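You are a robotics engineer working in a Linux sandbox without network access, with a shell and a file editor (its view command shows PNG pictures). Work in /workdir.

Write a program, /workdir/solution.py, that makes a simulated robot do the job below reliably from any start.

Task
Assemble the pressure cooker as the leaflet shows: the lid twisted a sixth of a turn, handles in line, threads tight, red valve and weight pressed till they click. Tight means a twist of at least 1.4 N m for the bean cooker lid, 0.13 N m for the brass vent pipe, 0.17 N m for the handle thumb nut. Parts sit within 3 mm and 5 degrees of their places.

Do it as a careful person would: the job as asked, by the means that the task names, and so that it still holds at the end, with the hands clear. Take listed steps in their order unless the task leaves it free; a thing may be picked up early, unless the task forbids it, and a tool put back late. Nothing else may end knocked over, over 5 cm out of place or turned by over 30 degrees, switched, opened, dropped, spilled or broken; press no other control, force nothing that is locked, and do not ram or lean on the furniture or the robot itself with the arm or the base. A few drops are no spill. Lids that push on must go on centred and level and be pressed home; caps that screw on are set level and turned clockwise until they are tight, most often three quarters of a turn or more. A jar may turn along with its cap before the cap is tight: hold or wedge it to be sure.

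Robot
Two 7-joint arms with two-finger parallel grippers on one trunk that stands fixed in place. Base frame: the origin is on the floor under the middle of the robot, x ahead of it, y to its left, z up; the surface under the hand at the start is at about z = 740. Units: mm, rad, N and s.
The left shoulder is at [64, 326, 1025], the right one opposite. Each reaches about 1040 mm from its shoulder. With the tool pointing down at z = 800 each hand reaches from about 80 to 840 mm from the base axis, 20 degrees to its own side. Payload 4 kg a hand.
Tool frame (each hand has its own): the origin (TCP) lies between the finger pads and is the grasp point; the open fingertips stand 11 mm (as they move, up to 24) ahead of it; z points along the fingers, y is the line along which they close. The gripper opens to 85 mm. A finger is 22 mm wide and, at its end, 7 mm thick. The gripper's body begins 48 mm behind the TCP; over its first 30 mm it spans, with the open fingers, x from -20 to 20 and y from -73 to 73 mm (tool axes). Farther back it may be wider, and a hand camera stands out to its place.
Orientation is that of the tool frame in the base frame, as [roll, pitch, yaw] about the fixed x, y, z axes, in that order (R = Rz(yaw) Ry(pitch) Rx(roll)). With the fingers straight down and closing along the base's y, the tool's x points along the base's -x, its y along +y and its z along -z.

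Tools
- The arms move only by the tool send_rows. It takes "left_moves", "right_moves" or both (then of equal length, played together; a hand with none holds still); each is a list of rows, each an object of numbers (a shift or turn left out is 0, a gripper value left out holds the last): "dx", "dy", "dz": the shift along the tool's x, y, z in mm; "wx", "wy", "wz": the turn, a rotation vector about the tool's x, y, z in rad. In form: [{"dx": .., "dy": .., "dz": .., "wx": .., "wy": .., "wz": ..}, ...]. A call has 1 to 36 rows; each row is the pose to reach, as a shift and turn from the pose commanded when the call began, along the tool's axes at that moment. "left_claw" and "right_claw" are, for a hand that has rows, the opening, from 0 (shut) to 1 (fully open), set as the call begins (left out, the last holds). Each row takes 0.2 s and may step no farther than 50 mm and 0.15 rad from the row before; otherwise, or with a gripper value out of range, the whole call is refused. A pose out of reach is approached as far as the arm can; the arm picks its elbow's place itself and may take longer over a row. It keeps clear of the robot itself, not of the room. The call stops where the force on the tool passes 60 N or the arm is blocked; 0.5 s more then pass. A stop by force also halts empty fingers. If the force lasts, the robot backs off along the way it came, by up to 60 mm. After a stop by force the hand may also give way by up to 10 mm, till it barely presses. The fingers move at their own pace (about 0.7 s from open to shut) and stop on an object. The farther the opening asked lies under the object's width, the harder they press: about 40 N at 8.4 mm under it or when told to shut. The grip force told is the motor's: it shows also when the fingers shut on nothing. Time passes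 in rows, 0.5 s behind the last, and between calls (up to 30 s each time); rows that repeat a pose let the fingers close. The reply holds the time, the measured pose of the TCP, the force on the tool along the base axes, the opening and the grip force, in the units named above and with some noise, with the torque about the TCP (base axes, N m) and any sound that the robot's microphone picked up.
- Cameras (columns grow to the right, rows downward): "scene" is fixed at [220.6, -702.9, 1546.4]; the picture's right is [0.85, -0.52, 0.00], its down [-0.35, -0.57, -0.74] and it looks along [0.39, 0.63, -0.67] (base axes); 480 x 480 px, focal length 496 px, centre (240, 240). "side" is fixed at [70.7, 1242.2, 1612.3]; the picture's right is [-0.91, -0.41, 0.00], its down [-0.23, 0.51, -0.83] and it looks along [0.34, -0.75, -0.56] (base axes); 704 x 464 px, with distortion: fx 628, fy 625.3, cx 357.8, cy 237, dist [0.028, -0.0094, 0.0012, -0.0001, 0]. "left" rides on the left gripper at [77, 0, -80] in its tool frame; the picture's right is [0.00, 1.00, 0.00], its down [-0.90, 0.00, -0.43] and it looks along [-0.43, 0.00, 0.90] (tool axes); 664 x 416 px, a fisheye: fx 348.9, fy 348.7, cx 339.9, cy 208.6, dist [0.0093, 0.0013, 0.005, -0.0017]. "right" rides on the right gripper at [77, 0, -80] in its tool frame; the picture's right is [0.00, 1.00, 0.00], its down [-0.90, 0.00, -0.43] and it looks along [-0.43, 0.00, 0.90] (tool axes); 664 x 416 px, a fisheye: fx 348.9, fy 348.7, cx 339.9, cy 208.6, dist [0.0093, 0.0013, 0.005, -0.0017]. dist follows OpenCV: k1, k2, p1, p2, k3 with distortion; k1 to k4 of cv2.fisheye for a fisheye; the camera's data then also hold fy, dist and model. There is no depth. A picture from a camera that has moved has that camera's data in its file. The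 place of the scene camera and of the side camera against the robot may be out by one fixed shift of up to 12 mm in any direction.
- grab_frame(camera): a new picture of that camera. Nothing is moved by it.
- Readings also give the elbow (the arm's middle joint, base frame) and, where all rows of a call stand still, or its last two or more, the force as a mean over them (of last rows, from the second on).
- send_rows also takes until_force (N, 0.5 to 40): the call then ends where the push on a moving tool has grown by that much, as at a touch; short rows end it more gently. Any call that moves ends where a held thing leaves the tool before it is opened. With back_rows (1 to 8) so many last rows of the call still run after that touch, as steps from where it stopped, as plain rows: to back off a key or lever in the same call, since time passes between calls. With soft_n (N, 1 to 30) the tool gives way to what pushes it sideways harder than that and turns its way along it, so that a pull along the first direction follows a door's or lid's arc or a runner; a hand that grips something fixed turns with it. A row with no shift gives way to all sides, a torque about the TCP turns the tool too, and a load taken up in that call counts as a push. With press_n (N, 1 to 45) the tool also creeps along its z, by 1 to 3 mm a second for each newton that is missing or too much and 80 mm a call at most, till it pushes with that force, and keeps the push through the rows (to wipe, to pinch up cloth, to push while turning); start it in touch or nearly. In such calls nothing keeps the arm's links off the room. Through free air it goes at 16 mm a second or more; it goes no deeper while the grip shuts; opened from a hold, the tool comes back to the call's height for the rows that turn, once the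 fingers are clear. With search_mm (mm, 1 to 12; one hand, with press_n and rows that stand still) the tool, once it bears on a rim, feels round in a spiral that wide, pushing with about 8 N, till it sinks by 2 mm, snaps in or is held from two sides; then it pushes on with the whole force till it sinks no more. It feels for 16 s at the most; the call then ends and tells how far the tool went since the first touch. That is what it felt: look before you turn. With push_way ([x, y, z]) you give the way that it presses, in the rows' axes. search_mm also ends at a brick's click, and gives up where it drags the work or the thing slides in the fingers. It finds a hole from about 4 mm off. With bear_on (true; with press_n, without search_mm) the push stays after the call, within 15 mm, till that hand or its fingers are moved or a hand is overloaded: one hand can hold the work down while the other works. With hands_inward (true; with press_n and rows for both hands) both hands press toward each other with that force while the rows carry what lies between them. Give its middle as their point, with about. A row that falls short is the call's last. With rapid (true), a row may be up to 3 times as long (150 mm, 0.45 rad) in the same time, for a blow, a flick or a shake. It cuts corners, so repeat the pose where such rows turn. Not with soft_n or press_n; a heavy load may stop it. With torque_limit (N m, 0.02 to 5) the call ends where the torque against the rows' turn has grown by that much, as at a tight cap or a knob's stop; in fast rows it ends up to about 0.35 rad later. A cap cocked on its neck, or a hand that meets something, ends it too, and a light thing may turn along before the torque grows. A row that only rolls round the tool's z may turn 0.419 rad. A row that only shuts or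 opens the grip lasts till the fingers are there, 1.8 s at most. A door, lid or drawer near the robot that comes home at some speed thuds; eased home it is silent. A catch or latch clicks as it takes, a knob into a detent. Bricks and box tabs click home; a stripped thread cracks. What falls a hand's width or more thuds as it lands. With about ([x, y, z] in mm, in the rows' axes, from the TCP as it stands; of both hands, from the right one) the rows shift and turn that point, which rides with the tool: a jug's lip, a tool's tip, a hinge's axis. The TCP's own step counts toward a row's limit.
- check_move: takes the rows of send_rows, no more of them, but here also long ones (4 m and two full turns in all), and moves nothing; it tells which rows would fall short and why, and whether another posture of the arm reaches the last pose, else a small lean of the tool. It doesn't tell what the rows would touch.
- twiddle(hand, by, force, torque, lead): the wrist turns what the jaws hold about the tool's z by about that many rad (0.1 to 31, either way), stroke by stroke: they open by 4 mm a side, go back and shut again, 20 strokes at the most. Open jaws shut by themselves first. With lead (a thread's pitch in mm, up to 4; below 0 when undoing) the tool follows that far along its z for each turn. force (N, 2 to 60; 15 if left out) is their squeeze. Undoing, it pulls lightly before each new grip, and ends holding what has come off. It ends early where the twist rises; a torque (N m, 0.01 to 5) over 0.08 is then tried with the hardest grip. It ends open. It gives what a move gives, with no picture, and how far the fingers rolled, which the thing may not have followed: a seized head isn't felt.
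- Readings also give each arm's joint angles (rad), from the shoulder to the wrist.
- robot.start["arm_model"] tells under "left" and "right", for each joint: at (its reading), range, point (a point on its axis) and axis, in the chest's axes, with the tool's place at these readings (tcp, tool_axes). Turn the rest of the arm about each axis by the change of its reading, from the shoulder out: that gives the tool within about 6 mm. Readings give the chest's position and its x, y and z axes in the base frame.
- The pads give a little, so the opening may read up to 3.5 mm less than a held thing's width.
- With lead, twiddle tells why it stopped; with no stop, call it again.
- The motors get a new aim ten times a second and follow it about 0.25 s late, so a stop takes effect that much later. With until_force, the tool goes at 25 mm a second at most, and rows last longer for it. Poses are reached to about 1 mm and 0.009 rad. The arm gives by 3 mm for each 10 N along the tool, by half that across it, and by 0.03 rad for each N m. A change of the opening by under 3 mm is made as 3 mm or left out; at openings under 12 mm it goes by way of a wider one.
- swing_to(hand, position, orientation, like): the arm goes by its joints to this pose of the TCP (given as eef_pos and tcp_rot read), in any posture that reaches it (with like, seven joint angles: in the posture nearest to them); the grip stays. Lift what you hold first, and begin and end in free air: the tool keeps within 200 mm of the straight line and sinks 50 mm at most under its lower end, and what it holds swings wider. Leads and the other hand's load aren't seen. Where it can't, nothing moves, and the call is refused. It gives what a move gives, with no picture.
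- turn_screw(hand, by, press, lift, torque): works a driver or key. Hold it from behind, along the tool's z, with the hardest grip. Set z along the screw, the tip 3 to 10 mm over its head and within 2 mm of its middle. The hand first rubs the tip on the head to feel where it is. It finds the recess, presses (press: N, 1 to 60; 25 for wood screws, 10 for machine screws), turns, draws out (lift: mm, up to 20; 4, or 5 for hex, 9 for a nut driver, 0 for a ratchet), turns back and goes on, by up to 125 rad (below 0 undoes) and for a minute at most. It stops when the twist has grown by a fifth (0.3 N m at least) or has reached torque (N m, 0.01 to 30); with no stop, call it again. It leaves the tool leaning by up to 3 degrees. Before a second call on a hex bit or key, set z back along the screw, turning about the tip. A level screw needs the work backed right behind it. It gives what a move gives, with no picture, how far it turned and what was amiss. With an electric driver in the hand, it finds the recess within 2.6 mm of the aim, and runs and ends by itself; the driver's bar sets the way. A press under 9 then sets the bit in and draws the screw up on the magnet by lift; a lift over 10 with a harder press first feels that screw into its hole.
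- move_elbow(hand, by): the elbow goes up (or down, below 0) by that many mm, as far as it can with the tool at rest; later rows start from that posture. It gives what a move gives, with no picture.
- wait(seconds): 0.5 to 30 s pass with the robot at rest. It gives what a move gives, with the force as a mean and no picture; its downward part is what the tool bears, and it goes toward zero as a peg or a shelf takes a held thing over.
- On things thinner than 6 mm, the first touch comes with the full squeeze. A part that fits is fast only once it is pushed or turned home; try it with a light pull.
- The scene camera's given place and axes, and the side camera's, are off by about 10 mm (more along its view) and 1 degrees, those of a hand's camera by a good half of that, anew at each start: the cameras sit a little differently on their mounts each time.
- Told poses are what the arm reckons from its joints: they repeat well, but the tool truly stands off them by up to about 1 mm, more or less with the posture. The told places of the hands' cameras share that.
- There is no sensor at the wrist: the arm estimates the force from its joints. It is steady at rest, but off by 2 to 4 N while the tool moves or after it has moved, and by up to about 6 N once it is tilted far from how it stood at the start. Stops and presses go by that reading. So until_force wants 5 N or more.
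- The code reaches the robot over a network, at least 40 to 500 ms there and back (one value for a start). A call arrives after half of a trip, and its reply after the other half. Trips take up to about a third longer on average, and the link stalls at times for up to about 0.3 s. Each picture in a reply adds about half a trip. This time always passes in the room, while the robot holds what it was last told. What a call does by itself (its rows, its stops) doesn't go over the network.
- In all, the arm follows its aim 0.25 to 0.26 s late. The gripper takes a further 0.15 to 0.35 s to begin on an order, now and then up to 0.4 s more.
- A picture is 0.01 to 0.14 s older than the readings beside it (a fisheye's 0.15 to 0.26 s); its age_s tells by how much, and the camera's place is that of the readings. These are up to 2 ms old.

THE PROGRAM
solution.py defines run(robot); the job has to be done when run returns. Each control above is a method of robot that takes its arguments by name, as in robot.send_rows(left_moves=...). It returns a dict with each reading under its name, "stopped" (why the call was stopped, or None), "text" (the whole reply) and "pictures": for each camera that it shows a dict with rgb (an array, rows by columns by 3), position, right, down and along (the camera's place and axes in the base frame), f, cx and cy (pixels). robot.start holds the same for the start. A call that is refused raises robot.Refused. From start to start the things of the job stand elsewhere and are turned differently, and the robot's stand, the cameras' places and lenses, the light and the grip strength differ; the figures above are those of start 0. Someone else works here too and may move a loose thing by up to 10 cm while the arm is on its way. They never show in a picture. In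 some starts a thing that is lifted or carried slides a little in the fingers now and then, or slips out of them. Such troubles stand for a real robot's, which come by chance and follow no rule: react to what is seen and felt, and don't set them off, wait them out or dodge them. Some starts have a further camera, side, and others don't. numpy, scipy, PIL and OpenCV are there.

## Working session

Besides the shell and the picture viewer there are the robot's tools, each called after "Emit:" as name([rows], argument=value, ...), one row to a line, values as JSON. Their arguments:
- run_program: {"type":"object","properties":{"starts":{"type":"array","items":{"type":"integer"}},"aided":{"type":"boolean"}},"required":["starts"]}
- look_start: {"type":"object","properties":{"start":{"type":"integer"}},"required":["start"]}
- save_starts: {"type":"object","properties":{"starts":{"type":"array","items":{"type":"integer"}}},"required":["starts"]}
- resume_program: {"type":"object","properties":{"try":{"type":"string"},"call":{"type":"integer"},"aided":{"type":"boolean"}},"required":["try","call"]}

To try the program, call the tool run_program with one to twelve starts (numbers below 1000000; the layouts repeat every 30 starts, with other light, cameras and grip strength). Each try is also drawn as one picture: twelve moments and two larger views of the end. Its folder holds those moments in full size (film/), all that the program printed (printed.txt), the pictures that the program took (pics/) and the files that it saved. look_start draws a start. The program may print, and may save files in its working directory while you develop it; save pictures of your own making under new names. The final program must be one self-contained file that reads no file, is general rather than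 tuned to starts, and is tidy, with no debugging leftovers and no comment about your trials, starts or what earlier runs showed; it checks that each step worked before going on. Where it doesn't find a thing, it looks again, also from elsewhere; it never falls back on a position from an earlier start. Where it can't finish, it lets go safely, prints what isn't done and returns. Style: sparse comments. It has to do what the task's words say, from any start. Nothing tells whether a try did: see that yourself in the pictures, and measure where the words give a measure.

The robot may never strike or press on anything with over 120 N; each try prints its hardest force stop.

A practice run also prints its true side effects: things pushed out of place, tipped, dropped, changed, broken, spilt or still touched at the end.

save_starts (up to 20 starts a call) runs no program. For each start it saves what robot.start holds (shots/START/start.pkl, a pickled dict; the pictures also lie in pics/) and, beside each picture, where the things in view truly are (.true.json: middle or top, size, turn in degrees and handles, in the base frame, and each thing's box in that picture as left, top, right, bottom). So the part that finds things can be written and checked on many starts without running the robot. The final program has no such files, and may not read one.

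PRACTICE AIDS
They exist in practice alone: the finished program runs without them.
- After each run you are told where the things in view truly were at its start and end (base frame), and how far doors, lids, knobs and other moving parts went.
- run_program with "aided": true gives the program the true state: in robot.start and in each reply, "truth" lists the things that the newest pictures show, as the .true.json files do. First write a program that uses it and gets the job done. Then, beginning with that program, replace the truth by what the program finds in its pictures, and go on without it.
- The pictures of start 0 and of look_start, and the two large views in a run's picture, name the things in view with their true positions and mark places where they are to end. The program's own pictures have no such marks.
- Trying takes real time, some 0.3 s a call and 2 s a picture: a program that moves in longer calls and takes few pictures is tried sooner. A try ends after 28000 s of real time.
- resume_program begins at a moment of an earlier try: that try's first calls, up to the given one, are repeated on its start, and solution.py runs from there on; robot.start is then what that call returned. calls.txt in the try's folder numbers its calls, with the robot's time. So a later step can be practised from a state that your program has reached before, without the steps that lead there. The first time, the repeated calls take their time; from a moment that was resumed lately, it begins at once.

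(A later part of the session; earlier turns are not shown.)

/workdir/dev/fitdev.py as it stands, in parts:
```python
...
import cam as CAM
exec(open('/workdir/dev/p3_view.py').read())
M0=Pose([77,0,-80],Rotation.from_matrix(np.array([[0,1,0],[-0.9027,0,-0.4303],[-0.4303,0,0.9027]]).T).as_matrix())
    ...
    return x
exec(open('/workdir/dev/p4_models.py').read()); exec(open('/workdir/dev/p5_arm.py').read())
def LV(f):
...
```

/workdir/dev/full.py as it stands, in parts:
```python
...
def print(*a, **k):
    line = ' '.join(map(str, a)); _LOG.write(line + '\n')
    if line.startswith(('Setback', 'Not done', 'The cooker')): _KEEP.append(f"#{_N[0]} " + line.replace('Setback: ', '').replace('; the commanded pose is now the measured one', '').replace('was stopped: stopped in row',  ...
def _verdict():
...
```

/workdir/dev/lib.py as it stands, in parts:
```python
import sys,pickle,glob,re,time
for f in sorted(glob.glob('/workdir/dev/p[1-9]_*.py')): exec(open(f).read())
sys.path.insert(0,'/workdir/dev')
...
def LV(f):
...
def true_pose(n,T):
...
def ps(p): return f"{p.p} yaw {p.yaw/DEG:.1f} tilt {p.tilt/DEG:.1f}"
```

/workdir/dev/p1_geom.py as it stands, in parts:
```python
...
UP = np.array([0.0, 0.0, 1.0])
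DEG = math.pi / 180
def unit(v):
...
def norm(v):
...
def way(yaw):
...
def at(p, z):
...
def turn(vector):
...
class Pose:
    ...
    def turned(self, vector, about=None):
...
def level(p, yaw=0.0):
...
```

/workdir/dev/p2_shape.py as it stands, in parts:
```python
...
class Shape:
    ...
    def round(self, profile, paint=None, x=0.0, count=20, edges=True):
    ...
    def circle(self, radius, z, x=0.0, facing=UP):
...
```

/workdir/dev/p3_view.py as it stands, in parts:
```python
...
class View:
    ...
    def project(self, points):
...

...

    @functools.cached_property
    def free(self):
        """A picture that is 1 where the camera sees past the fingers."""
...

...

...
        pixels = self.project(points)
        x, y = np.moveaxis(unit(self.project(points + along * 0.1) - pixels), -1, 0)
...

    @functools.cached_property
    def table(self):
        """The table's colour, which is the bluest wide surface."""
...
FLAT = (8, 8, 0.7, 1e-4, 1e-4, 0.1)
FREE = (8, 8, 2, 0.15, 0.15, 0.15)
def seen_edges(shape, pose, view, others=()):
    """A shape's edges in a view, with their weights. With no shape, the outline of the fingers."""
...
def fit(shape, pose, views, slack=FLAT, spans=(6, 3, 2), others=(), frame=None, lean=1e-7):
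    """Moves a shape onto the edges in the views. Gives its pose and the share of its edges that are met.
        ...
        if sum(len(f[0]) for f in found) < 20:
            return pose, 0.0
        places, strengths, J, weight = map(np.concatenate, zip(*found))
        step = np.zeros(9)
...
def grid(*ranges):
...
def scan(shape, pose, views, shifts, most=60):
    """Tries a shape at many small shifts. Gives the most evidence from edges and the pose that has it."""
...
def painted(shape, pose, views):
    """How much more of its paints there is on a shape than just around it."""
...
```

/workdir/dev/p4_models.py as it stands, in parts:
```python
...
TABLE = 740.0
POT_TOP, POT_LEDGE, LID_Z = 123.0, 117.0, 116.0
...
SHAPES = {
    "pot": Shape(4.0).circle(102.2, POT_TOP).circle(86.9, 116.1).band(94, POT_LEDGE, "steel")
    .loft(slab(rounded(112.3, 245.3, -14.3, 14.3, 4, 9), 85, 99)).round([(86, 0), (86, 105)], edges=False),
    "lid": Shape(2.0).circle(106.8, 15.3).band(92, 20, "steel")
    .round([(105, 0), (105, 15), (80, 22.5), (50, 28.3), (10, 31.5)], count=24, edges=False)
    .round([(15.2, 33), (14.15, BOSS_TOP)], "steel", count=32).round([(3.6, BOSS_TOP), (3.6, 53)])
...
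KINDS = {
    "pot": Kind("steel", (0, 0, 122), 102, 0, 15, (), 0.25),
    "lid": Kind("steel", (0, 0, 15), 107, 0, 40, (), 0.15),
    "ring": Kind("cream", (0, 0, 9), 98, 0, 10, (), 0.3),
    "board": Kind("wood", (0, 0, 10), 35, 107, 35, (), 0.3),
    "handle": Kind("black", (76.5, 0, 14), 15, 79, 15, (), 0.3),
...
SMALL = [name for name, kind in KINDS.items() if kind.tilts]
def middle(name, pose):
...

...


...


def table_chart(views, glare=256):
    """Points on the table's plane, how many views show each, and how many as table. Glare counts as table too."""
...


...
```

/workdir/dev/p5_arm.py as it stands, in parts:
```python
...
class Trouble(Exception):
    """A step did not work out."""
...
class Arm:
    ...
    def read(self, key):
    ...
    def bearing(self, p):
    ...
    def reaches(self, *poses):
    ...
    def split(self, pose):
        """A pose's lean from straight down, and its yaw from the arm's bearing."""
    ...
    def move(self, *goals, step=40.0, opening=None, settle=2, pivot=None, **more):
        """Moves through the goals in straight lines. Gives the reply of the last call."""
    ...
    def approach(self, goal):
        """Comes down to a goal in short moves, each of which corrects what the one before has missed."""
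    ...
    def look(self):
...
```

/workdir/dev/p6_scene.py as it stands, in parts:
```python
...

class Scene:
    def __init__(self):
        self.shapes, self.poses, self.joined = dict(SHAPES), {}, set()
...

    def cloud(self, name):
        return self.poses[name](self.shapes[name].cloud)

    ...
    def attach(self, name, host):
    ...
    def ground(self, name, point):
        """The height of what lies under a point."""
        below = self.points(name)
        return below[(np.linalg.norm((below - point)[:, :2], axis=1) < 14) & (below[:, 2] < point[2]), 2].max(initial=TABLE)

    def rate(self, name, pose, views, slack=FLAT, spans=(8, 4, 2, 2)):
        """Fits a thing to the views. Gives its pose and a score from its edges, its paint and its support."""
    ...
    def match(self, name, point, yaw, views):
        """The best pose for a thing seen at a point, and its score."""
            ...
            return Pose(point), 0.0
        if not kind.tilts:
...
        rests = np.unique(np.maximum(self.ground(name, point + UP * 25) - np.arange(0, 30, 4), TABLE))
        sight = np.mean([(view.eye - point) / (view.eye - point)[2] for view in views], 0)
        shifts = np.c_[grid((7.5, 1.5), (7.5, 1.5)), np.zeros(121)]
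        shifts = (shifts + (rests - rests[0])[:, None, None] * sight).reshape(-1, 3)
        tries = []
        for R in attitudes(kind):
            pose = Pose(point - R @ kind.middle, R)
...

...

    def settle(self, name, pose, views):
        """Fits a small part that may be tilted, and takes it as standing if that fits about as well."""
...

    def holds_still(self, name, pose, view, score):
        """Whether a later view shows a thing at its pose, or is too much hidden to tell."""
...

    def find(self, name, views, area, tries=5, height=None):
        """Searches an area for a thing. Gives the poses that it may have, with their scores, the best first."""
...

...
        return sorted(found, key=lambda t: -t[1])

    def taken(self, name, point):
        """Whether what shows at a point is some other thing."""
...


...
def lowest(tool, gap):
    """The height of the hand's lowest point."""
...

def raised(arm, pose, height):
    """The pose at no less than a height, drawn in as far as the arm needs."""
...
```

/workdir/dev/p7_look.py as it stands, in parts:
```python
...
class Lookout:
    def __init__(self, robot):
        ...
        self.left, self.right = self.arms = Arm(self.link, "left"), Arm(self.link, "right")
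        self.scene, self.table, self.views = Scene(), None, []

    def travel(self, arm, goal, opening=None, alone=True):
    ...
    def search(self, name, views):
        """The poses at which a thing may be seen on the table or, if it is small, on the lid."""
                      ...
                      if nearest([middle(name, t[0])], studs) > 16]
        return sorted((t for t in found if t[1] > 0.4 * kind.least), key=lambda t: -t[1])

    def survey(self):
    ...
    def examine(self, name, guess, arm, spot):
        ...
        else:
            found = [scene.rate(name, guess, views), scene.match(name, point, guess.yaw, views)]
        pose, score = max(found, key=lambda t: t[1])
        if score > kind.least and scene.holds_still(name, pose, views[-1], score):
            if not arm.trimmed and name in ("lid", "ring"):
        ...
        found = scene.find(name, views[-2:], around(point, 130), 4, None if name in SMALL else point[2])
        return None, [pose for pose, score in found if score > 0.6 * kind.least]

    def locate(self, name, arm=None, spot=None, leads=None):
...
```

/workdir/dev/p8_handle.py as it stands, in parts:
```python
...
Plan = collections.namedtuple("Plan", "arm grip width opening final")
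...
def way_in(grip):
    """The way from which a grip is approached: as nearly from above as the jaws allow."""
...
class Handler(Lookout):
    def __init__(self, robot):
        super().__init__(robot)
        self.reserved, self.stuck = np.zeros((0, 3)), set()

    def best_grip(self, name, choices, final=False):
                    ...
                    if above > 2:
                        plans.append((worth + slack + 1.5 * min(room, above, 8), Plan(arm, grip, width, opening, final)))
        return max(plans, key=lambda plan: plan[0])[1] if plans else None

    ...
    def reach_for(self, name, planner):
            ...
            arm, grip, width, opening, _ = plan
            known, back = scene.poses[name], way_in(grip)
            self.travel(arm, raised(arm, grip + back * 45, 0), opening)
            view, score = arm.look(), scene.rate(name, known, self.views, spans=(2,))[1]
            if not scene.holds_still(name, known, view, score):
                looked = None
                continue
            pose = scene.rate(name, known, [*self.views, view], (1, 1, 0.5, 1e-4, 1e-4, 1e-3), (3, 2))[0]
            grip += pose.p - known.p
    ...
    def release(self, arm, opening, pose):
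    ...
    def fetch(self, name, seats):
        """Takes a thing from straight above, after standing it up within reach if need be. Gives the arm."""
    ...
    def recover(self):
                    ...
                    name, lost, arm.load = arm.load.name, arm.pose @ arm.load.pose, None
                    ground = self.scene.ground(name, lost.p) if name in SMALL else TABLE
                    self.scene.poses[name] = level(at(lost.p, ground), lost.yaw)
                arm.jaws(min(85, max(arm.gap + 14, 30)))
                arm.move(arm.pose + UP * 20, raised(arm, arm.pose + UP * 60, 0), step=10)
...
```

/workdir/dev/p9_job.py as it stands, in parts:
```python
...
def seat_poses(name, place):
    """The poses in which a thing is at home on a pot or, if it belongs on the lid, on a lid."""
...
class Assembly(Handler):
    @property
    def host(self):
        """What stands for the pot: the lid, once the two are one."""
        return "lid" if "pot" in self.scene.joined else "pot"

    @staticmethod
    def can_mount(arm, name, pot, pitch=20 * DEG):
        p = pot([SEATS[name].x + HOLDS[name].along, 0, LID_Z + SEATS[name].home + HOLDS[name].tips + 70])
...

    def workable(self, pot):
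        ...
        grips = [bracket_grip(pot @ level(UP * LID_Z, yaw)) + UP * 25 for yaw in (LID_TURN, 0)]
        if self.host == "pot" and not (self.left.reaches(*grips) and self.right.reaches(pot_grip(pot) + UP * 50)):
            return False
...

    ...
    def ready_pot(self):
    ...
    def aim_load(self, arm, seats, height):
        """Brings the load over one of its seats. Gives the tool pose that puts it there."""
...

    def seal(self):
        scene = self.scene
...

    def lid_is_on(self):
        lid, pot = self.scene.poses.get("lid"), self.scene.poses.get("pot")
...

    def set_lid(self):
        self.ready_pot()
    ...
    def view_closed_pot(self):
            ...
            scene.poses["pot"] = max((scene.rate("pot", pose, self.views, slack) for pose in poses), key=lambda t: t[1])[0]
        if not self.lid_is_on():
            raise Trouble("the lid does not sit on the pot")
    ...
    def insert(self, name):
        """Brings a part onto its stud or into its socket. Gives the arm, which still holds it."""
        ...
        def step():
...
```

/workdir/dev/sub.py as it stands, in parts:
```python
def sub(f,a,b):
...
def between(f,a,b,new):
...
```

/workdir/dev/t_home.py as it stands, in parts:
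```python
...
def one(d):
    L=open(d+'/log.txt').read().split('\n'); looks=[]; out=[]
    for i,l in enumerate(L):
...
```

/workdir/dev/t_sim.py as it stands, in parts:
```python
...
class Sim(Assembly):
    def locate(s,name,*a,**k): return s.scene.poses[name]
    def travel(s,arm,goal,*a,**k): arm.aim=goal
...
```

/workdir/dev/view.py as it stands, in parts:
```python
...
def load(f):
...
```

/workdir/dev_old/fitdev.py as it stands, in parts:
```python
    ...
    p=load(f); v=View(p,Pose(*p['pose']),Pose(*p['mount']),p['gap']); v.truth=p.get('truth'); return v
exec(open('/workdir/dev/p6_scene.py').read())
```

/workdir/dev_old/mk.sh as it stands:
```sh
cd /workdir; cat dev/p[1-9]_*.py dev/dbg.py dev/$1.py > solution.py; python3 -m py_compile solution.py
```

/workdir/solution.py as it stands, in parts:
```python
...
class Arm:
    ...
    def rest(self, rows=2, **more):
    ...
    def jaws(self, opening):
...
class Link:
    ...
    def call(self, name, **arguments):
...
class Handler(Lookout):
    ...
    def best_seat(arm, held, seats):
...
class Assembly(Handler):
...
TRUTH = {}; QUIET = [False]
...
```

```bash
cd /workdir; cat dev/sub.py; rm -rf dev/old051; mkdir dev/old051; cp dev/p[1-9]_*.py dev/old051/
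python3 - <<'E'
import sys; sys.path.insert(0,'/workdir/dev')
from sub import *
f='/workdir/dev/p6_scene.py'
sub(f,'''        if not kind.tilts:
            yaws = [yaw, yaw + math.pi] if kind.half else [0] if name == "ring" else np.arange(0, 360, 4) * DEG
            poses = [level(point, yaw) @ Pose(-np.array(kind.middle)) for yaw in yaws]
            shifts = np.c_[grid((4, 2), (4, 2)), np.zeros(25)]
            tries = sorted((scan(shape, pose, views, shifts, 120) for pose in poses), key=lambda t: -t[0])
            tries = tries[:2 if kind.half else 1]
            return max((self.rate(name, pose, views) for _, pose in tries), key=lambda t: t[1])
''','''        if not kind.tilts:
            return self.align(name, level(point, yaw) @ Pose(-np.array(kind.middle)), views)
''')
sub(f,'''    def settle(self, name, pose, views):''','''    def align(self, name, pose, views, slack=FLAT):
        """Finds which way round a large thing lies, and fits it."""
        kind, shifts = KINDS[name], np.c_[grid((4, 2), (4, 2)), np.zeros(25)]
        yaws = np.arange(0, 360, 180 if kind.half else 360 if name == "ring" else 4) * DEG
        poses = [pose.turned(pose.axis * yaw, middle(name, pose)) for yaw in yaws]
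        tries = sorted((scan(self.shapes[name], pose, views, shifts, 120) for pose in poses), key=lambda t: -t[0])
        return max((self.rate(name, pose, views, slack) for _, pose in tries[:2 if kind.half else 1]), key=lambda t: t[1])

    def settle(self, name, pose, views):''')
sub(f,'''    def taken(self, name, point):''','''    def find_perched(self, name, views, point):
        """Searches near a point for a large part that has come to rest on other things."""
        rim, along = outline_of(name)
        centres, turns = perches(rim * [1, 1, 0] - UP * KINDS[name].middle[2], self.points(name), point, KINDS[name].half)
        points, along = centres[:, None] + rim @ turns.transpose(0, 2, 1), along @ turns.transpose(0, 2, 1)
        evidence, found = sum(view.roughly_shows(points, along) for view in views), []
        while len(found) < 8 and evidence.max(initial=0) > 0:
            k = evidence.argmax()
            evidence[np.abs(points - points[k]).max((1, 2)) < 25] = 0
            pose = Pose(centres[k], turns[k]) @ Pose(-np.array(KINDS[name].middle))
            found.append(self.align(name, fit(SHAPES[name], pose, views, FREE, (12, 8, 4))[0], views, FREE))
        return sorted(found, key=lambda t: -t[1])

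    def taken(self, name, point):''')
f='/workdir/dev/p4_models.py'
sub(f,'''def table_chart(''','''def outline_of(name):
    """Points on a large thing's upper outline, from its middle, and the outline's direction there."""
    kind, rows = KINDS[name], np.asarray(SHAPES[name].rows)
    x, y, z = (rows[:, :3] - kind.middle).T
    rows = rows[(np.hypot(np.maximum(np.abs(x) - kind.half, 0), y) > kind.radius - 2) & (np.abs(z - 2) < 2)]
    return rows[::len(rows) // 32, :3] - kind.middle, rows[::len(rows) // 32, 3:6]


def perches(foot, below, point, oblong):
    """The places and attitudes near a point in which a foot rests on the points below, and not flat on the table."""
    heights, spots = np.full((201, 201), TABLE), grid((200, 8), (200, 8))
    cells = np.clip(np.round((below - point)[:, :2] / 4).astype(int) + 100, 0, 200)
    np.maximum.at(heights, tuple(cells.T), below[:, 2])
    heights, centres, turns = ndimage.maximum_filter(heights, 2), [], []
    for yaw in np.arange(0, 180, 6 if oblong else 180) * DEG:
        R = turn(UP * yaw) @ turn([(a, b, 0) for a, b in grid((0 if oblong else 1, 0.125), (1, 0.125)) if a * a + b * b < 1.1])
        feet = foot @ R.transpose(0, 2, 1)
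        cells = np.round((feet[..., :2] + spots[:, None, None]) / 4).astype(int) + 100
        z = (heights[cells[..., 0], cells[..., 1]] - feet[..., 2]).max(2)
        i, k = np.nonzero((z < z.min(1, keepdims=True) + 7) & (z.min(1, keepdims=True) > TABLE + 1 - foot[0, 2]))
        centres.append(np.c_[spots[i] + point[:2], z[i, k]])
        turns.append(R[k])
    return np.concatenate(centres), np.concatenate(turns)


def table_chart(''')
f='/workdir/dev/p3_view.py'
sub(f,'''    @functools.cached_property
    def table(self):''','''    def roughly_shows(self, points, along):
        """For each of many outlines, the evidence from edges within some pixels of it."""
        pixels = self.project(points)
        x, y = np.moveaxis(unit(self.project(points + along * 0.1) - pixels), -1, 0)
        chart = cv2.GaussianBlur(self.field, (0, 0), 3.5) * self.free[..., None]
        a, b = (ndimage.map_coordinates(chart[..., k], (pixels[..., 1], pixels[..., 0]), order=0) for k in (0, 1))
        return (a * (x * x - y * y) + b * 2 * x * y).mean(-1)

    @functools.cached_property
    def table(self):''')
E
cat > dev/t_perch.py <<'E'
exec(open('/workdir/dev/lib.py').read())
def scene_of(T,but):
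    S=Scene()
    for n in KINDS:
        if n in T and n!=but: S.poses[n]=true_pose(n,T)
    return S
if __name__=='__main__':
    d,name=sys.argv[1:3]
    for group in sys.argv[3:]:
        V=[LV(f'/workdir/runs/{d}/v{int(k):04d}.pkl') for k in group.split(',')]
        T=V[-1].truth; S=scene_of(T,name); t=time.time()
        print(group,T[name])
        for p,s in S.find_perched(name,V,np.array(T[name]['centre'])+[30,-40,0]): print('  ',ps(p),round(s,2))
        print(time.time()-t)
E
ls runs/051_start122/v01[3-6]*; export OMP_NUM_THREADS=1; python3 dev/t_perch.py 051_start122 ring 134,136,138
```

```text
def sub(f,a,b):
    s=open(f).read(); assert s.count(a)==1,(f,a,s.count(a)); open(f,'w').write(s.replace(a,b))
def between(f,a,b,new):
    s=open(f).read(); i=s.index(a); j=s.index(b,i); open(f,'w').write(s[:i]+new+s[j:])
runs/051_start122/v0134.pkl
runs/051_start122/v0136.pkl
runs/051_start122/v0138.pkl
runs/051_start122/v0142.pkl
runs/051_start122/v0144.pkl
runs/051_start122/v0146.pkl
runs/051_start122/v0150.pkl
runs/051_start122/v0152.pkl
runs/051_start122/v0154.pkl
runs/051_start122/v0156.pkl
runs/051_start122/v0160.pkl
runs/051_start122/v0162.pkl
runs/051_start122/v0164.pkl
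runs/051_start122/v0168.pkl
134,136,138 {'name': 'cooker sealing ring', 'centre': [597.0, -98.0, 861.0], 'size': [196.0, 196.0, 10.0], 'yaw': -29.0, 'tilt': 8, 'foot_top_z': [837.0, 885.0]}
   [597.2 -96.6 857. ] yaw 0.1 tilt 7.8 0.61
   [ 576.5 -104.9  853.5] yaw -1.3 tilt 18.0 0.11
   [ 576.3 -134.1  851.4] yaw -3.6 tilt 29.9 0.08
   [445.1 -21.1 803.2] yaw -2.6 tilt 35.0 0.08
   [ 553.2 -171.2  800.5] yaw -3.2 tilt 25.8 0.07
   [455.8  -0.5 817.2] yaw 0.1 tilt 38.3 0.04
   [489.7 -74.6 813.7] yaw -13.0 tilt 56.7 0.0
   [478.5 -36.1 824. ] yaw -11.9 tilt 59.1 0.0
1.9668173789978027
```

```bash
cd /workdir; python3 - <<'E'
import sys; sys.path.insert(0,'/workdir/dev')
from sub import *
f='/workdir/dev/p6_scene.py'
between(f,'    def find_perched(','    def taken(','''    def find_fallen(self, name, views, point):
        """Searches near a point for a large part that may have come to rest on other things."""
        if name not in ("ring", "lid", "handle") or name == "lid" and "pot" in self.joined:
            return []
        kind, (rim, along), tries = KINDS[name], outline_of(name), []
        for centres, turns in resting(rim * [1, 1, 0] - UP * kind.middle[2], self.points(name), point, kind.half):
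            points, directions = centres[:, None] + rim @ turns.transpose(0, 2, 1), along @ turns.transpose(0, 2, 1)
            evidence = sum(view.roughly_shows(points, directions) for view in views)
            for _ in range(8):
                k = evidence.argmax()
                tries.append((evidence[k], Pose(centres[k], turns[k]) @ Pose(-np.array(kind.middle))))
                evidence[np.abs(points - points[k]).max((1, 2)) < 25] = -1
        poses = [fit(SHAPES[name], pose, views, FREE, (12, 8, 4))[0] for _, pose in sorted(tries, key=lambda t: -t[0])[:10]]
        return [self.align(name, pose, views, FREE) for pose in poses]

''')
sub(f,'''        """The height of what lies under a point."""
        below = self.points(name)
        return below[(np.linalg.norm((below - point)[:, :2], axis=1) < 14) & (below[:, 2] < point[2]), 2].max(initial=TABLE)
''','''        """The height of what lies under a thing whose middle is at a point."""
        below, reach = self.points(name), 14 if name in SMALL else 100
        below = below[np.linalg.norm((below - point)[:, :2], axis=1) < reach, 2]
        return below[below < point[2]].max(initial=TABLE)
''')
between(f,'def raised(','    return pose\n','''def raised(arm, pose, height=0):
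    """The pose at no less than a height, straightened and drawn in as far as the arm needs."""
    pose, out = Pose(at(pose.p, max(height, pose.p[2])), pose.R), way(arm.bearing(pose.p))
    while pose.axis @ out < -0.03 and not arm.reaches(pose):
        pose = pose.turned(np.cross(out, UP) * 0.04)
    while norm(pose([0, 0, -309.5]) - arm.shoulder) > 722:
        pose -= way(arm.bearing(pose.p)) * 5
''')
f='/workdir/dev/p4_models.py'
between(f,'def perches(','def table_chart(','''def resting(foot, below, point, oblong):
    """For each yaw, the places and attitudes near a point in which a foot comes to rest on the points below."""
    heights, spots = np.full((201, 201), TABLE), grid((176, 8), (176, 8))
    cells = np.clip(np.round((below - point)[:, :2] / 4).astype(int) + 100, 0, 200)
    np.maximum.at(heights, tuple(cells.T), below[:, 2])
    heights = ndimage.maximum_filter(heights, 2)
    leans = turn([(a, b, 0) for a, b in grid((0 if oblong else 1, 0.125), (1, 0.125)) if a * a + b * b < 1.1])
    for yaw in np.arange(0, 180, 6 if oblong else 180) * DEG:
        turns, z = turn(UP * yaw) @ leans, []
        for points in foot @ turns.transpose(0, 2, 1):
            cells = np.round((points[:, :2] + spots[:, None]) / 4).astype(int) + 100
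            z.append((heights[cells[..., 0], cells[..., 1]] - points[:, 2]).max(1))
        k, i = np.nonzero(z < np.min(z, 0) + 7)
        yield np.c_[spots[i] + point[:2], np.array(z)[k, i]], turns[k]


''')
f='/workdir/dev/p3_view.py'
between(f,'    def roughly_shows(','    @functools.cached_property\n    def table','''    @functools.cached_property
    def wide_field(self):
        return cv2.GaussianBlur(self.field, (0, 0), 3.5) * self.free[..., None]

    def roughly_shows(self, points, along):
        """For each of many outlines, the evidence from edges within some pixels of it."""
        pixels = self.project(points)
        x, y = np.moveaxis(unit(self.project(points + along * 0.1) - pixels), -1, 0)
        a, b = (ndimage.map_coordinates(self.wide_field[..., k], pixels.T[::-1], order=0).T for k in (0, 1))
        return (a * (x * x - y * y) + b * 2 * x * y).mean(-1)

''')
f='/workdir/dev/p7_look.py'
sub(f,'''        return None, [pose for pose, score in found if score > 0.6 * kind.least]
''','''        return None, likely(found + scene.find_fallen(name, views, point), 0.6 * kind.least)
''')
sub(f,'''        return sorted((t for t in found if t[1] > 0.4 * kind.least), key=lambda t: -t[1])
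''','''        return sorted((t for t in found if t[1] > 0.4 * kind.least), key=lambda t: -t[1])
''')
E
sed -i 's/raised(arm, \(.*\), 0)\([,)]\)/raised(arm, \1)\2/' dev/p8_handle.py dev/p9_job.py; grep -n "raised(" dev/p[789]*.py; sed -i 's/find_perched(name,V,np.array(T\[name\]\[.centre.\])+\[30,-40,0\])/find_fallen(name,V,np.array(T[name]["centre"])+[30,-40,0])/' dev/t_perch.py;  export OMP_NUM_THREADS=1; python3 dev/t_perch.py 051_start122 ring 134,136,138 142,144,146,150,152,154,156;  python3 dev/t_perch.py 051_start122 handle 142,144,146,150,152,154,156; python3 dev/t_perch.py 051_start122 lid 142,144,146,150,152,154,156
```

```text
dev/p7_look.py:20:            stops = raised(arm, arm.aim, height), raised(arm, goal, height)
dev/p8_handle.py:151:            self.travel(arm, raised(arm, grip + back * 45), opening)
dev/p8_handle.py:177:        arm.go(arm.aim + way_in(arm.aim) * 20, raised(arm, arm.aim + way_in(arm.aim) * 45), step=10)
dev/p8_handle.py:269:        arm.go(arm.aim + UP * 20, raised(arm, arm.aim + UP * 50), step=12)
dev/p8_handle.py:292:                arm.move(raised(arm, arm.pose + UP * 40), step=10, until_force=25)
dev/p8_handle.py:300:                arm.move(arm.pose + UP * 20, raised(arm, arm.pose + UP * 60), step=10)
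dev/p9_job.py:152:            self.travel(arm, raised(arm, seat @ arm.load.pose.inv + UP * height))
dev/p9_job.py:218:        self.travel(arm, raised(arm, grip_of(known) + UP * 55), width + 22, alone=arm is self.right)
dev/p9_job.py:231:            arm.go(arm.aim + UP * 25, raised(arm, arm.aim + UP * 60), step=12)
dev/p9_job.py:326:        self.travel(arm, raised(arm, tool + UP * 35), 0)
dev/p9_job.py:330:        arm.go(raised(arm, arm.aim + UP * 40), step=12)
134,136,138 {'name': 'cooker sealing ring', 'centre': [597.0, -98.0, 861.0], 'size': [196.0, 196.0, 10.0], 'yaw': -29.0, 'tilt': 8, 'foot_top_z': [837.0, 885.0]}
   [597.2 -96.6 857. ] yaw 0.1 tilt 7.8 0.61
   [455.8  -0.5 817.2] yaw 0.1 tilt 38.3 0.04
   [ 576.3 -134.1  851.4] yaw -3.6 tilt 29.9 0.08
   [ 576.5 -104.9  853.5] yaw -1.3 tilt 18.0 0.11
   [489.7 -74.6 813.7] yaw -13.0 tilt 56.7 0.0
   [478.5 -36.1 824. ] yaw -11.9 tilt 59.1 0.0
   [ 553.2 -171.2  800.5] yaw -3.2 tilt 25.8 0.07
   [ 589.9 -135.8  839. ] yaw 0.6 tilt 15.1 0.07
1.0453944206237793
142,144,146,150,152,154,156 {'name': 'cooker sealing ring', 'centre': [597.0, -98.0, 861.0], 'size': [196.0, 196.0, 10.0], 'yaw': -29.0, 'tilt': 8, 'foot_top_z': [837.0, 885.0]}
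   [596.9 -96.5 856.9] yaw 0.1 tilt 8.3 0.62
   [590.6  26.3 852. ] yaw -0.1 tilt 3.3 0.25
   [596.8 -96.5 856.9] yaw 1.1 tilt 8.2 0.62
   [483.6 -14.1 811.1] yaw -0.1 tilt 58.6 0.11
   [485.1  -5.  818.5] yaw 6.9 tilt 60.1 0.09
   [483.1  12.7 813.1] yaw -7.8 tilt 62.3 0.08
   [604.7 -96.5 857.4] yaw -0.4 tilt 10.0 0.19
   [498.3  36.8 812.4] yaw 4.5 tilt 49.8 0.1
1.8667678833007812
142,144,146,150,152,154,156 {'name': 'cooker lid handle', 'centre': [526.0, 255.0, 749.0], 'size': [187.0, 30.0, 18.0], 'yaw': -60.0, 'tilt': 0, 'foot_top_z': [740.0, 758.0]}
   [565.  190.4 737.6] yaw 120.7 tilt 3.1 0.38
   [552.8 211.  738.2] yaw 120.6 tilt 3.3 0.32
   [565.  190.4 737.6] yaw 120.7 tilt 3.1 0.38
   [565.  190.4 737.6] yaw 120.7 tilt 3.1 0.38
   [442.6 -40.  728.2] yaw 90.0 tilt 16.9 0.11
   [469.9 351.2 741.9] yaw -59.4 tilt 3.4 0.24
   [450.1 385.5 738.8] yaw -59.7 tilt 3.4 0.16
   [442.7  -3.6 728.7] yaw 90.0 tilt 16.7 0.11
   [594.2 133.8 849.1] yaw 119.2 tilt 36.1 0.09
   [565.  190.4 737.6] yaw 120.7 tilt 3.1 0.38
9.06280255317688
142,144,146,150,152,154,156 {'name': 'bean cooker lid', 'centre': [691.0, 319.0, 773.0], 'size': [272.0, 214.0, 66.0], 'yaw': -116.0, 'tilt': 0, 'foot_top_z': [740.0, 806.0]}
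   [703.3 345.9 741. ] yaw -116.4 tilt 0.2 0.32
   [574.7 297.2 759.1] yaw 64.4 tilt 11.4 0.05
   [606.2 160.8 793.2] yaw -67.2 tilt 40.7 0.05
   [580.8 105.4 823.8] yaw 50.3 tilt 33.9 0.06
   [576.3  90.8 830.4] yaw 98.5 tilt 46.5 0.06
   [703.3 345.9 741. ] yaw -116.4 tilt 0.2 0.32
   [582.  338.4 747.2] yaw 57.0 tilt 3.0 0.04
   [621.5 329.4 752.5] yaw -86.8 tilt 13.4 0.05
16.86799955368042
```

```bash
cd /workdir; python3 - <<'E'
import sys; sys.path.insert(0,'/workdir/dev')
from sub import *
f='/workdir/dev/p6_scene.py'
sub(f,'''        poses = [fit(SHAPES[name], pose, views, FREE, (12, 8, 4))[0] for _, pose in sorted(tries, key=lambda t: -t[0])[:10]]
        return [self.align(name, pose, views, FREE) for pose in poses]
''','''        fits = [fit(SHAPES[name], pose, views, FREE, (12, 8, 4)) for pose, _ in ranked(tries)[:10]]
        return [self.align(name, pose, views, FREE) for pose, _ in ranked(fits)[:4]]
''')
sub(f,'''tries.append((evidence[k], Pose(centres[k], turns[k]) @ Pose(-np.array(kind.middle))))''','''tries.append((Pose(centres[k], turns[k]) @ Pose(-np.array(kind.middle)), evidence[k]))''')
sub(f,'''        return sorted(found, key=lambda t: -t[1])
''','''        return ranked(found)
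''')
sub(f,'''class Scene:
''','''def ranked(found, least=-math.inf):
    """Those of some poses and their scores that score more than the least, the best first."""
    return sorted((t for t in found if t[1] > least), key=lambda t: -t[1])


class Scene:
''')
sub(f,'''    def cloud(self, name):
''','''    @property
    def host(self):
        """What stands for the pot: the lid, once the two are one."""
        return "lid" if "pot" in self.joined else "pot"

    def cloud(self, name):
''')
f='/workdir/dev/p7_look.py'
sub(f,'''        return None, likely(found + scene.find_fallen(name, views, point), 0.6 * kind.least)
''','''        return None, [pose for pose, _ in ranked(found + scene.find_fallen(name, views, point), 0.6 * kind.least)]
''')
sub(f,'''        return sorted((t for t in found if t[1] > 0.4 * kind.least), key=lambda t: -t[1])
''','''        if self.table is not None and scene.host in scene.poses and scene.joined | self.dropped:
            pass
        return ranked(found, 0.4 * kind.least)
''')
sub(f,'''        if self.table is not None and scene.host in scene.poses and scene.joined | self.dropped:
            pass
''','''        if name in self.dropped and scene.host in scene.poses:
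            found += scene.find_fallen(name, views, scene.poses[scene.host]([50, 0, 0]))
''')
sub(f,'''        self.scene, self.table, self.views = Scene(), None, []
''','''        self.scene, self.table, self.views, self.dropped = Scene(), None, [], set()
''')
sub(f,'''        else:
            found = [scene.rate(name, guess, views), scene.match(name, point, guess.yaw, views)]
''','''        elif guess.tilt > 2 * DEG:
            found = [scene.align(name, guess, views, FREE)]
        else:
            found = [scene.rate(name, guess, views), scene.match(name, point, guess.yaw, views)]
''')
f='/workdir/dev/p8_handle.py'
sub(f,'''                    ground = self.scene.ground(name, lost.p) if name in SMALL else TABLE
                    self.scene.poses[name] = level(at(lost.p, ground), lost.yaw)
''','''                    self.scene.poses[name] = level(at(lost.p, self.scene.ground(name, middle(name, lost))), lost.yaw)
                    self.dropped.add(name)
''')
f='/workdir/dev/p9_job.py'
sub(f,'''    @property
    def host(self):
        """What stands for the pot: the lid, once the two are one."""
        return "lid" if "pot" in self.scene.joined else "pot"

''','')
s=open(f).read().replace('self.host','self.scene.host'); open(f,'w').write(s)
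E
grep -n "self.scene.host" dev/p9_job.py
cat > dev/t_ring.py <<'E'
exec(open('/workdir/dev/lib.py').read())
for d in sorted(glob.glob('/workdir/runs/049_*')+glob.glob('/workdir/runs/051_*')):
    L=open(d+'/log.txt').read()
    if '== close' not in L: continue
    L=L[L.index('== seal'):L.index('== close')]
    ns=[int(x) for x in re.findall(r'examine pot: .*\[#(\d+)',L)]
    out=[]
    for n in ns[-2:]:
        fs=[f for f in sorted(glob.glob(d+'/v*.pkl')) if int(f[-8:-4])<=n][-3:]
        V=[LV(f) for f in fs]; T=V[-1].truth; S=Scene(); S.poses['pot']=pot=S.rate('pot',true_pose('pot',T),V)[0]
        r,s=S.rate('ring',pot+UP*POT_LEDGE,V,FREE); r2,s2=S.rate('ring',pot+UP*POT_LEDGE,V,(0.5,0.5,0.5,.003,.003,.01),(3,2))
        out.append(f"{r.p-pot.p-UP*POT_LEDGE} {r.tilt/DEG:.1f} {s:.2f} {s2:.2f}")
    print(d[-8:],' | '.join(out))
E
export OMP_NUM_THREADS=1; python3 dev/t_ring.py
```

```text
51:        if self.scene.host == "pot" and not (self.left.reaches(*grips) and self.right.reaches(pot_grip(pot) + UP * 50)):
81:        now = level(at(scene.poses[self.scene.host].p, TABLE), scene.poses[self.scene.host].yaw)
82:        others = {name: scene.cloud(name)[::3] for name in scene.poses if name != self.scene.host}
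83:        moves = grid((260, 13), (220, 13), (30 * (self.scene.host == "pot"), 15))
89:            if self.scene.host == "lid" and not any(arm.reaches(bracket_grip(goal) + UP * (LID_Z + 30)) for arm in self.arms):
101:        name, pose, choices = self.scene.host, self.scene.poses[self.scene.host], []
114:        scene, name = self.scene, self.scene.host
136:        pose = self.scene.poses.get(self.scene.host) or self.locate(self.scene.host)
139:        return self.scene.poses[self.scene.host]
_start14 [ 1.9  0.1 -4.1] 0.5 0.17 0.16 | [ 1.2 -0.6 -0.4] 0.3 0.46 0.46
_start15 [ 0.   1.2 -1.9] 2.9 0.16 0.18 | [ 1.2  0.5 -0.4] 0.3 0.59 0.59
_start16 [ 2.3  0.3 -2.1] 2.6 0.24 0.25 | [ 0.   0.7 -0.4] 0.3 0.58 0.58
_start17 [-0.8  1.  -7.4] 2.7 0.20 0.20 | [ 0.7 -1.  -0.2] 0.1 0.58 0.58
_start18 [-0.7  1.2 -7.4] 2.3 0.21 0.22 | [-0.2 -0.9  0.1] 0.1 0.61 0.61
_start19 [-1.1 -1.3 -2.3] 2.0 0.25 0.24 | [-0.1 -1.   0. ] 0.1 0.64 0.64
_start20 [-0.7  1.5 -1.9] 2.4 0.23 0.20 | [ 0.2  0.6 -0.2] 0.1 0.61 0.61
_start21 [-0.9  1.6 -2. ] 2.5 0.22 0.21 | [-0.4  0.4 -0.5] 0.1 0.53 0.53
_start22 [-1.   0.6 -1.8] 1.8 0.20 0.19 | [ 0.6 -0.5 -0.2] 0.5 0.64 0.64
_start23 [2.2 0.2 0.8] 2.1 0.18 0.18 | [-0.4  0.4  0.1] 0.2 0.51 0.51
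_start24 [-0.4  1.8 -4.7] 3.7 0.19 0.20 | [-0.5  0.1  0.2] 0.3 0.71 0.71
_start25 [ 0.1  1.5 -5.9] 1.2 0.21 0.23 | [-0.1  0.   0.3] 0.1 0.62 0.62
start121 [ 0.2  1.8 -4. ] 3.9 0.18 0.20 | [-0.3 -0.   0. ] 0.1 0.64 0.64
start123 [ 2.7  0.7 -2.2] 1.4 0.20 0.19 | [-0.2 -0.1  0.3] 0.4 0.68 0.68
start124 [-0.7  1.1 -7.1] 2.4 0.24 0.24 | [-0.8 -0.8 -0. ] 0.3 0.61 0.61
start125 [-0.4  1.5 -7.5] 2.2 0.20 0.19 | [-0.6  0.2 -0. ] 0.2 0.68 0.68
start126 [-1.4  0.2 -6.7] 1.9 0.20 0.19 | [-0.2 -0.8 -0.3] 0.3 0.59 0.59
start127 [ 1.5  1.  -6.6] 1.4 0.24 0.23 | [-0.1 -1.  -0.4] 0.4 0.57 0.56
start128 [-0.6  1.4 -8.3] 2.8 0.20 0.18 | [-0.3  0.3 -0. ] 0.1 0.59 0.59
start129 [ 0.7  1.6 -2.4] 2.0 0.24 0.23 | [ 0.4 -0.9 -0. ] 0.6 0.62 0.62
start131 [-0.5  1.5 -7.2] 2.0 0.22 0.22 | [ 0.7 -0.  -0.1] 0.1 0.66 0.66
start132 [-0.7  1.2 -7.7] 2.6 0.21 0.21 | [ 0.1 -0.  -0. ] 0.4 0.68 0.67
start133 [ 0.1  1.6 -4.4] 4.4 0.21 0.23 | [-0.1  1.  -0.2] 0.3 0.64 0.64
```

```bash
cd /workdir; python3 - <<'E'
import sys; sys.path.insert(0,'/workdir/dev')
from sub import *
f='/workdir/dev/p9_job.py'
between(f,'    def seal(self):','    def lid_is_on(','''    def is_in_pot(self, name, height, beside, above):
        pose, pot = self.scene.poses.get(name), self.scene.poses.get("pot")
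        if not (pose and pot):
            return False
        return norm((pose.p - pot.p)[:2]) < beside and abs(pose.p[2] - pot.p[2] - height) < above and pose.tilt < above / 100

    def set_ring(self):
        arm = self.fetch("ring", seat_poses("ring", self.ready_pot()))
        pot = self.locate("pot", arm)
        tool = self.aim_load(arm, seat_poses("ring", pot), 35)
        tool += UP * max(0.5, pot.p[2] + POT_TOP + 0.8 - lowest(tool, arm.gap))
        arm.approach(tool + UP * 9)
        arm.move(tool, step=1.5, until_force=6)
        self.release(arm, 22, pot + UP * POT_LEDGE)
        return arm

    def seal(self):
        arm = None if self.is_in_pot("ring") else self.set_ring()
        pose, score = self.scene.rate("ring", self.locate("pot", arm) + UP * POT_LEDGE, self.views, FREE)
        if score > KINDS["ring"].least:
            self.scene.poses["ring"] = pose
        else:
            self.locate("ring", arm)
        if not self.is_in_pot("ring"):
            raise Trouble("the ring does not lie on the ledge")
        self.scene.attach("ring", "pot")

''')
between(f,'    def is_in_pot(','    def set_ring(','''    def is_in_pot(self, name):
        """Whether the ring or the lid lies centred and level at its height in the pot."""
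        pose, pot = self.scene.poses.get(name), self.scene.poses.get("pot")
        height, slack = (POT_LEDGE, 2.4) if name == "ring" else (LID_Z, 3.8)
        return bool(pose and pot) and max(norm((pose.p - pot.p)[:2]), abs(pose.p[2] - pot.p[2] - height), 100 * pose.tilt) < slack

''')
between(f,'    def lid_is_on(','    def set_lid(','')
s=open(f).read().replace('self.lid_is_on()','self.is_in_pot("lid")')
s=s.replace('''level(at(scene.poses[self.scene.host].p, TABLE), scene.poses[self.scene.host].yaw)''','''level(at(scene.poses[scene.host].p, TABLE), scene.poses[scene.host].yaw)''')
s=s.replace('if name != self.scene.host}','if name != scene.host}').replace('(30 * (self.scene.host == "pot"), 15)','(30 * (scene.host == "pot"), 15)').replace('if self.scene.host == "lid" and not any','if scene.host == "lid" and not any')
open(f,'w').write(s)
sub(f,'''        for _ in range(8):
            try:
                step()
''','''        self.tried = []
        for _ in range(8):
            try:
                step()
''')
f='/workdir/dev/p8_handle.py'
sub(f,'''        self.reserved, self.stuck = np.zeros((0, 3)), set()
''','''        self.reserved, self.stuck, self.tried = np.zeros((0, 3)), set(), []
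''')
sub(f,'''                        plans.append((worth + slack + 1.5 * min(room, above, 8), Plan(arm, grip, width, opening, final)))
''','''                        again = sum(norm(grip.p - old.p) < 15 and np.trace(grip.R.T @ old.R) > 2.8 for old in self.tried)
                        plans.append((worth + slack + 1.5 * min(room, above, 8) - 10 * again,
                                      Plan(arm, grip, width, opening, final)))
''')
sub(f,'''            known, back = scene.poses[name], way_in(grip)
''','''            known, back = scene.poses[name], way_in(grip)
            self.tried.append(grip)
''')
E
W=200 dev/L 051 124 192 235 | grep -v "send\|swin"
```

```text
  #193 look left
   examine lid: [579.   29.5 856. ] yaw -87.3 tilt 0.0 err [0.  0.5 1. ] 0.7 [#193 t456.4]
   closed 0.4 pot err [-0.2  1.5 -0.2] 0.4
== mount handle [#193 t456.4]
   miss handle 276.8 -153.0
   miss handle 276.8 -153.0
== insert handle [#193 t456.4]
  #195 look left
  #197 look left
  #199 look left
   examine handle: [417.5 176.6 739.7] yaw -85.0 tilt 0.0 err [ 0.1  0.4 -0.3] 0.0 [#199 t471.7]
  #201 look left
  #203 look left
  #205 look left
  #207 look left
   examine handle: [417.6 176.5 740. ] yaw -85.0 tilt 0.0 err [ 0.3  0.3 -0. ] 0.0 [#207 t490.3]
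  #210 look left
  #212 look left
  #214 look left
  #216 look left
   examine handle: [417.6 176.6 739.8] yaw -85.0 tilt 0.0 err [ 0.3  0.4 -0.2] 0.0 [#216 t512.9]
  #219 look left
Setback: the handle did not stay in its place.
== recover  [#219 t521.6]
== mount handle [#226 t537.0]
   miss handle 276.5 -152.0
   miss handle 276.5 -152.0
== insert handle [#226 t537.0]
  #229 look left
  #231 look left
  #233 look left
   examine handle: [417.4 176.5 739.7] yaw -85.0 tilt 0.0 err [ 0.1  0.3 -0.3] 0.0 [#233 t554.6]
```

```bash
cd /workdir; cat > dev/t_x.py <<'E'
exec(open('/workdir/dev/t_perch.py').read().split("if __name__")[0])
d='/workdir/runs/051_start124/v%04d.pkl'
V=[LV(d%k) for k in (195,197,199)]; v=LV(d%201); T=v.truth
S=scene_of(T,'handle'); p,s=S.rate('handle',true_pose('handle',T),V); print(ps(p),s,S.rate('handle',p,V,spans=(2,))[1])
print(ps(v.tool),[round(S.rate('handle',p,[x],(1,1,.1,1e-4,1e-4,1e-3),(3,2))[1],2) for x in V+[v]], fit(SHAPES['handle'],p,[v],(1,1,.1,1e-4,1e-4,1e-3),(3,2))[1], painted(SHAPES['handle'],p,[v]))
im=v.rgb.clip(0,255).astype(np.uint8).copy()
for q in v.project(seen_edges(SHAPES['handle'],p,v)[0]): cv2.circle(im,tuple(int(round(x)) for x in q),1,(255,0,0),-1)
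cv2.imwrite('/tmp/a.png',im[...,::-1])
E
python3 dev/t_x.py
```

```text
[417.5 176.6 739.7] yaw -85.0 tilt 0.0 0.68077624 0.68084157
[420.4 147.  810.4] yaw -85.0 tilt 179.9 [np.float32(0.84), np.float32(0.59), np.float32(0.68), np.float32(0.26)] 0.8249474952830406 0.03050575
```

View /tmp/a.png

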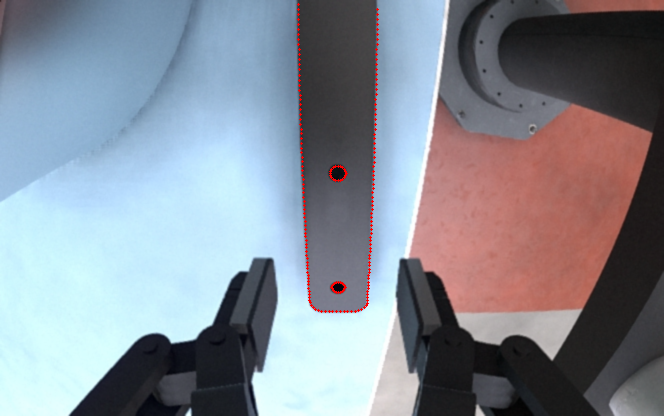

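```bash
cd /workdir; python3 - <<'E'
import sys; sys.path.insert(0,'/workdir/dev')
from sub import *
f='/workdir/dev/p6_scene.py'
between(f,'    def holds_still(','    def find(','''    def holds_still(self, name, pose, views):
        """Whether the last view shows a thing at its pose as the others do, or is too much hidden to tell."""
        shape, covers = self.shapes[name], self.covers(name, pose.p)
        before, now = (fit(shape, pose, some, (1, 1, 0.1, 1e-4, 1e-4, 1e-3), (3, 2), covers)[1] for some in (views, views[-1:]))
        return now > 0.45 * before or seen_edges(shape, pose, views[-1], covers)[2].sum() < 12

''')
f='/workdir/dev/p7_look.py'
sub(f,'scene.holds_still(name, pose, views[-1], score)','scene.holds_still(name, pose, views)')
f='/workdir/dev/p8_handle.py'
sub(f,'''            view, score = arm.look(), scene.rate(name, known, self.views, spans=(2,))[1]
            if not scene.holds_still(name, known, view, score):
''','''            views = [*self.views, arm.look()]
            if not scene.holds_still(name, known, views):
''')
sub(f,'scene.rate(name, known, [*self.views, view], (1','scene.rate(name, known, views, (1')
E
cat > dev/t_still.py <<'E'
exec(open('/workdir/dev/t_perch.py').read().split("if __name__")[0])
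from multiprocessing import Pool
def one(d):
    L=open(d+'/log.txt').read().split('\n'); out=[]
    looks=[(i,int(re.search(r'#(\d+)',l)[1])) for i,l in enumerate(L) if re.match(r'  #\d+ look',l)]
    for i,l in enumerate(L):
        m=re.match(r'   examine (\w+): \[([^]]*)\] yaw (\S+) tilt (\S+)',l)
        if not m or float(m[4])>2: continue
        n=m[1]; before=[k for j,k in looks if j<i][-3:]; after=[(j,k) for j,k in looks if j>i][:2]
        if len(after)<2: continue
        gap='\n'.join(L[after[0][0]:after[1][0]]); head='\n'.join(L[i+1:after[0][0]])
        if '==' in head or 'swin' in head: continue
        V=[LV(d+'/v%04d.pkl'%k) for k in before+[after[0][1]]]
        p=level(np.array(m[2].split(),float),float(m[3])*DEG)
        if norm(V[-1].tool.p-p.p)>(150 if n not in SMALL else 95) or V[-1].gap<20 or V[-1].gap>60: continue
        T=V[-1].truth; S=scene_of(T,n); S.poses.pop('ring',None)
        if n=='pot' and 'lid' in S.poses and S.poses['lid'].p[2]>800: continue
        if n=='lid' and p.p[2]>800: continue
        sh,cv=SHAPES[n],S.covers(n,p.p); sl=(1,1,.1,1e-4,1e-4,1e-3)
        a,b,c=(fit(sh,p,s,sl,(3,2),cv)[1] for s in (V,V[:-1],V[-1:]))
        mv=norm(np.array(T[n]['centre'])-V[0].truth[n]['centre'])
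        out.append((n,mv>4,round(c/a,2),round(c/b,2),round(seen_edges(sh,p,V[-1],cv)[2].sum()),d[-8:],after[0][1]))
    return out
R=sum(Pool(2).map(one,sorted(glob.glob('/workdir/runs/049_*')+glob.glob('/workdir/runs/051_*')+glob.glob('/workdir/runs/046_*'))),[])
print(len(R)); print(sorted([r for r in R if not r[1]],key=lambda r:r[2])[:8]); print(sorted([r for r in R if r[1]],key=lambda r:-r[2])[:8])
E
export OMP_NUM_THREADS=1; time python3 dev/t_still.py
```

```text
339
[('nut', False, 0.63, 0.56, 83, '6_start9', 369), ('nut', False, 0.68, 0.6, 81, '_start11', 298), ('nut', False, 0.68, 0.61, 83, 'start121', 262), ('nut', False, 0.76, 0.7, 77, '_start16', 302), ('handle', False, 0.79, 0.73, 249, '_start10', 273), ('nut', False, 0.82, 0.77, 78, '_start19', 346), ('handle', False, 0.83, 0.76, 234, 'start126', 281), ('nut', False, 0.83, 0.79, 79, 'start129', 352)]
[('handle', True, 0.17, 0.12, 242, '6_start8', 64), ('handle', True, 0.03, 0.02, 269, 'start131', 54), ('handle', True, 0.01, 0.01, 246, '6_start6', 70), ('handle', True, 0.01, 0.01, 244, 'start127', 238), ('handle', True, 0.0, 0.0, 241, '_start19', 58)]
real	0m14.515s
user	0m23.768s
sys	0m0.837s
```

```bash
cd /workdir; cat > dev/e_drop.py <<'E'

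_DROPS = {'ring': 2, 'lid': 2, 'handle': 2}
_aim = Assembly.aim_load
_RNG = []
def _aim2(self, arm, seats, height):
    name = arm.load.name
    if not _RNG: _RNG.append(np.random.default_rng(int(abs(self.link.robot.start['left_eef_pos'][0] * 1000 + TRUTH['pot']['centre'][1]))))
    rng = _RNG[0]
    if _DROPS.get(name, 0) > 0:
        _DROPS[name] -= 1
        seat = self.best_seat(arm, arm.load.pose, seats)
        for _ in range(50):
            off = way(rng.uniform(0, 7)) * rng.uniform(5, 130 if name not in SMALL else 60) + UP * (height + rng.uniform(10, 60))
            goal = raised(arm, seat @ arm.load.pose.inv + off)
            if arm.reaches(goal): break
        self.travel(arm, goal)
        arm.jaws(min(85, arm.gap + 25)); arm.rest(6); arm.jaws(0); self.link.call('grab_frame', camera='scene')
        t = TRUTH[name]; print(f"Setback: TEST drop {name} {off.round()} -> {(np.array(t['centre']) - true_pose('pot').p).round()} tilt {t.get('tilt')}")
        raise Trouble('test')
    return _aim(self, arm, seats, height)
Assembly.aim_load = _aim2
E
cat dev/mk.sh; sed -i "s/if line.startswith(('Setback', 'Not done', 'The cooker')):/if line.startswith(('Setback', 'Not done', 'The cooker')) and line != 'Setback: test.':/" dev/full.py; sh dev/mk.sh dev/e_drop.py; tail -5 solution.py; export OMP_NUM_THREADS=1; cd dev; python3 t_sim.py 0 "[(0,0),(6,0),(14,1),(20,2)]"
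```

```text
cd /workdir; cat dev/p[1-9]_*.py dev/dbg.py dev/full.py ${1:+dev/$1.py} > solution.py; python3 -m py_compile solution.py
def run(robot):
    t0 = _time.process_time()
    try: _run(robot)
    except Exception: _LOG.write(_tb.format_exc()); _KEEP.append(_tb.format_exc()[-600:])
    _b.print('\n'.join(_KEEP[-12:])); _b.print('cpu', round(_time.process_time() - t0), _verdict())
4 [1.0, 15.25, 27.579] [ 1.  17.  68.8]cat: dev/dev/e_drop.py.py: No such file or directory
```

```bash
cd /workdir; sh dev/mk.sh e_drop; tail -3 solution.py
```

```text
        raise Trouble('test')
    return _aim(self, arm, seats, height)
Assembly.aim_load = _aim2
```

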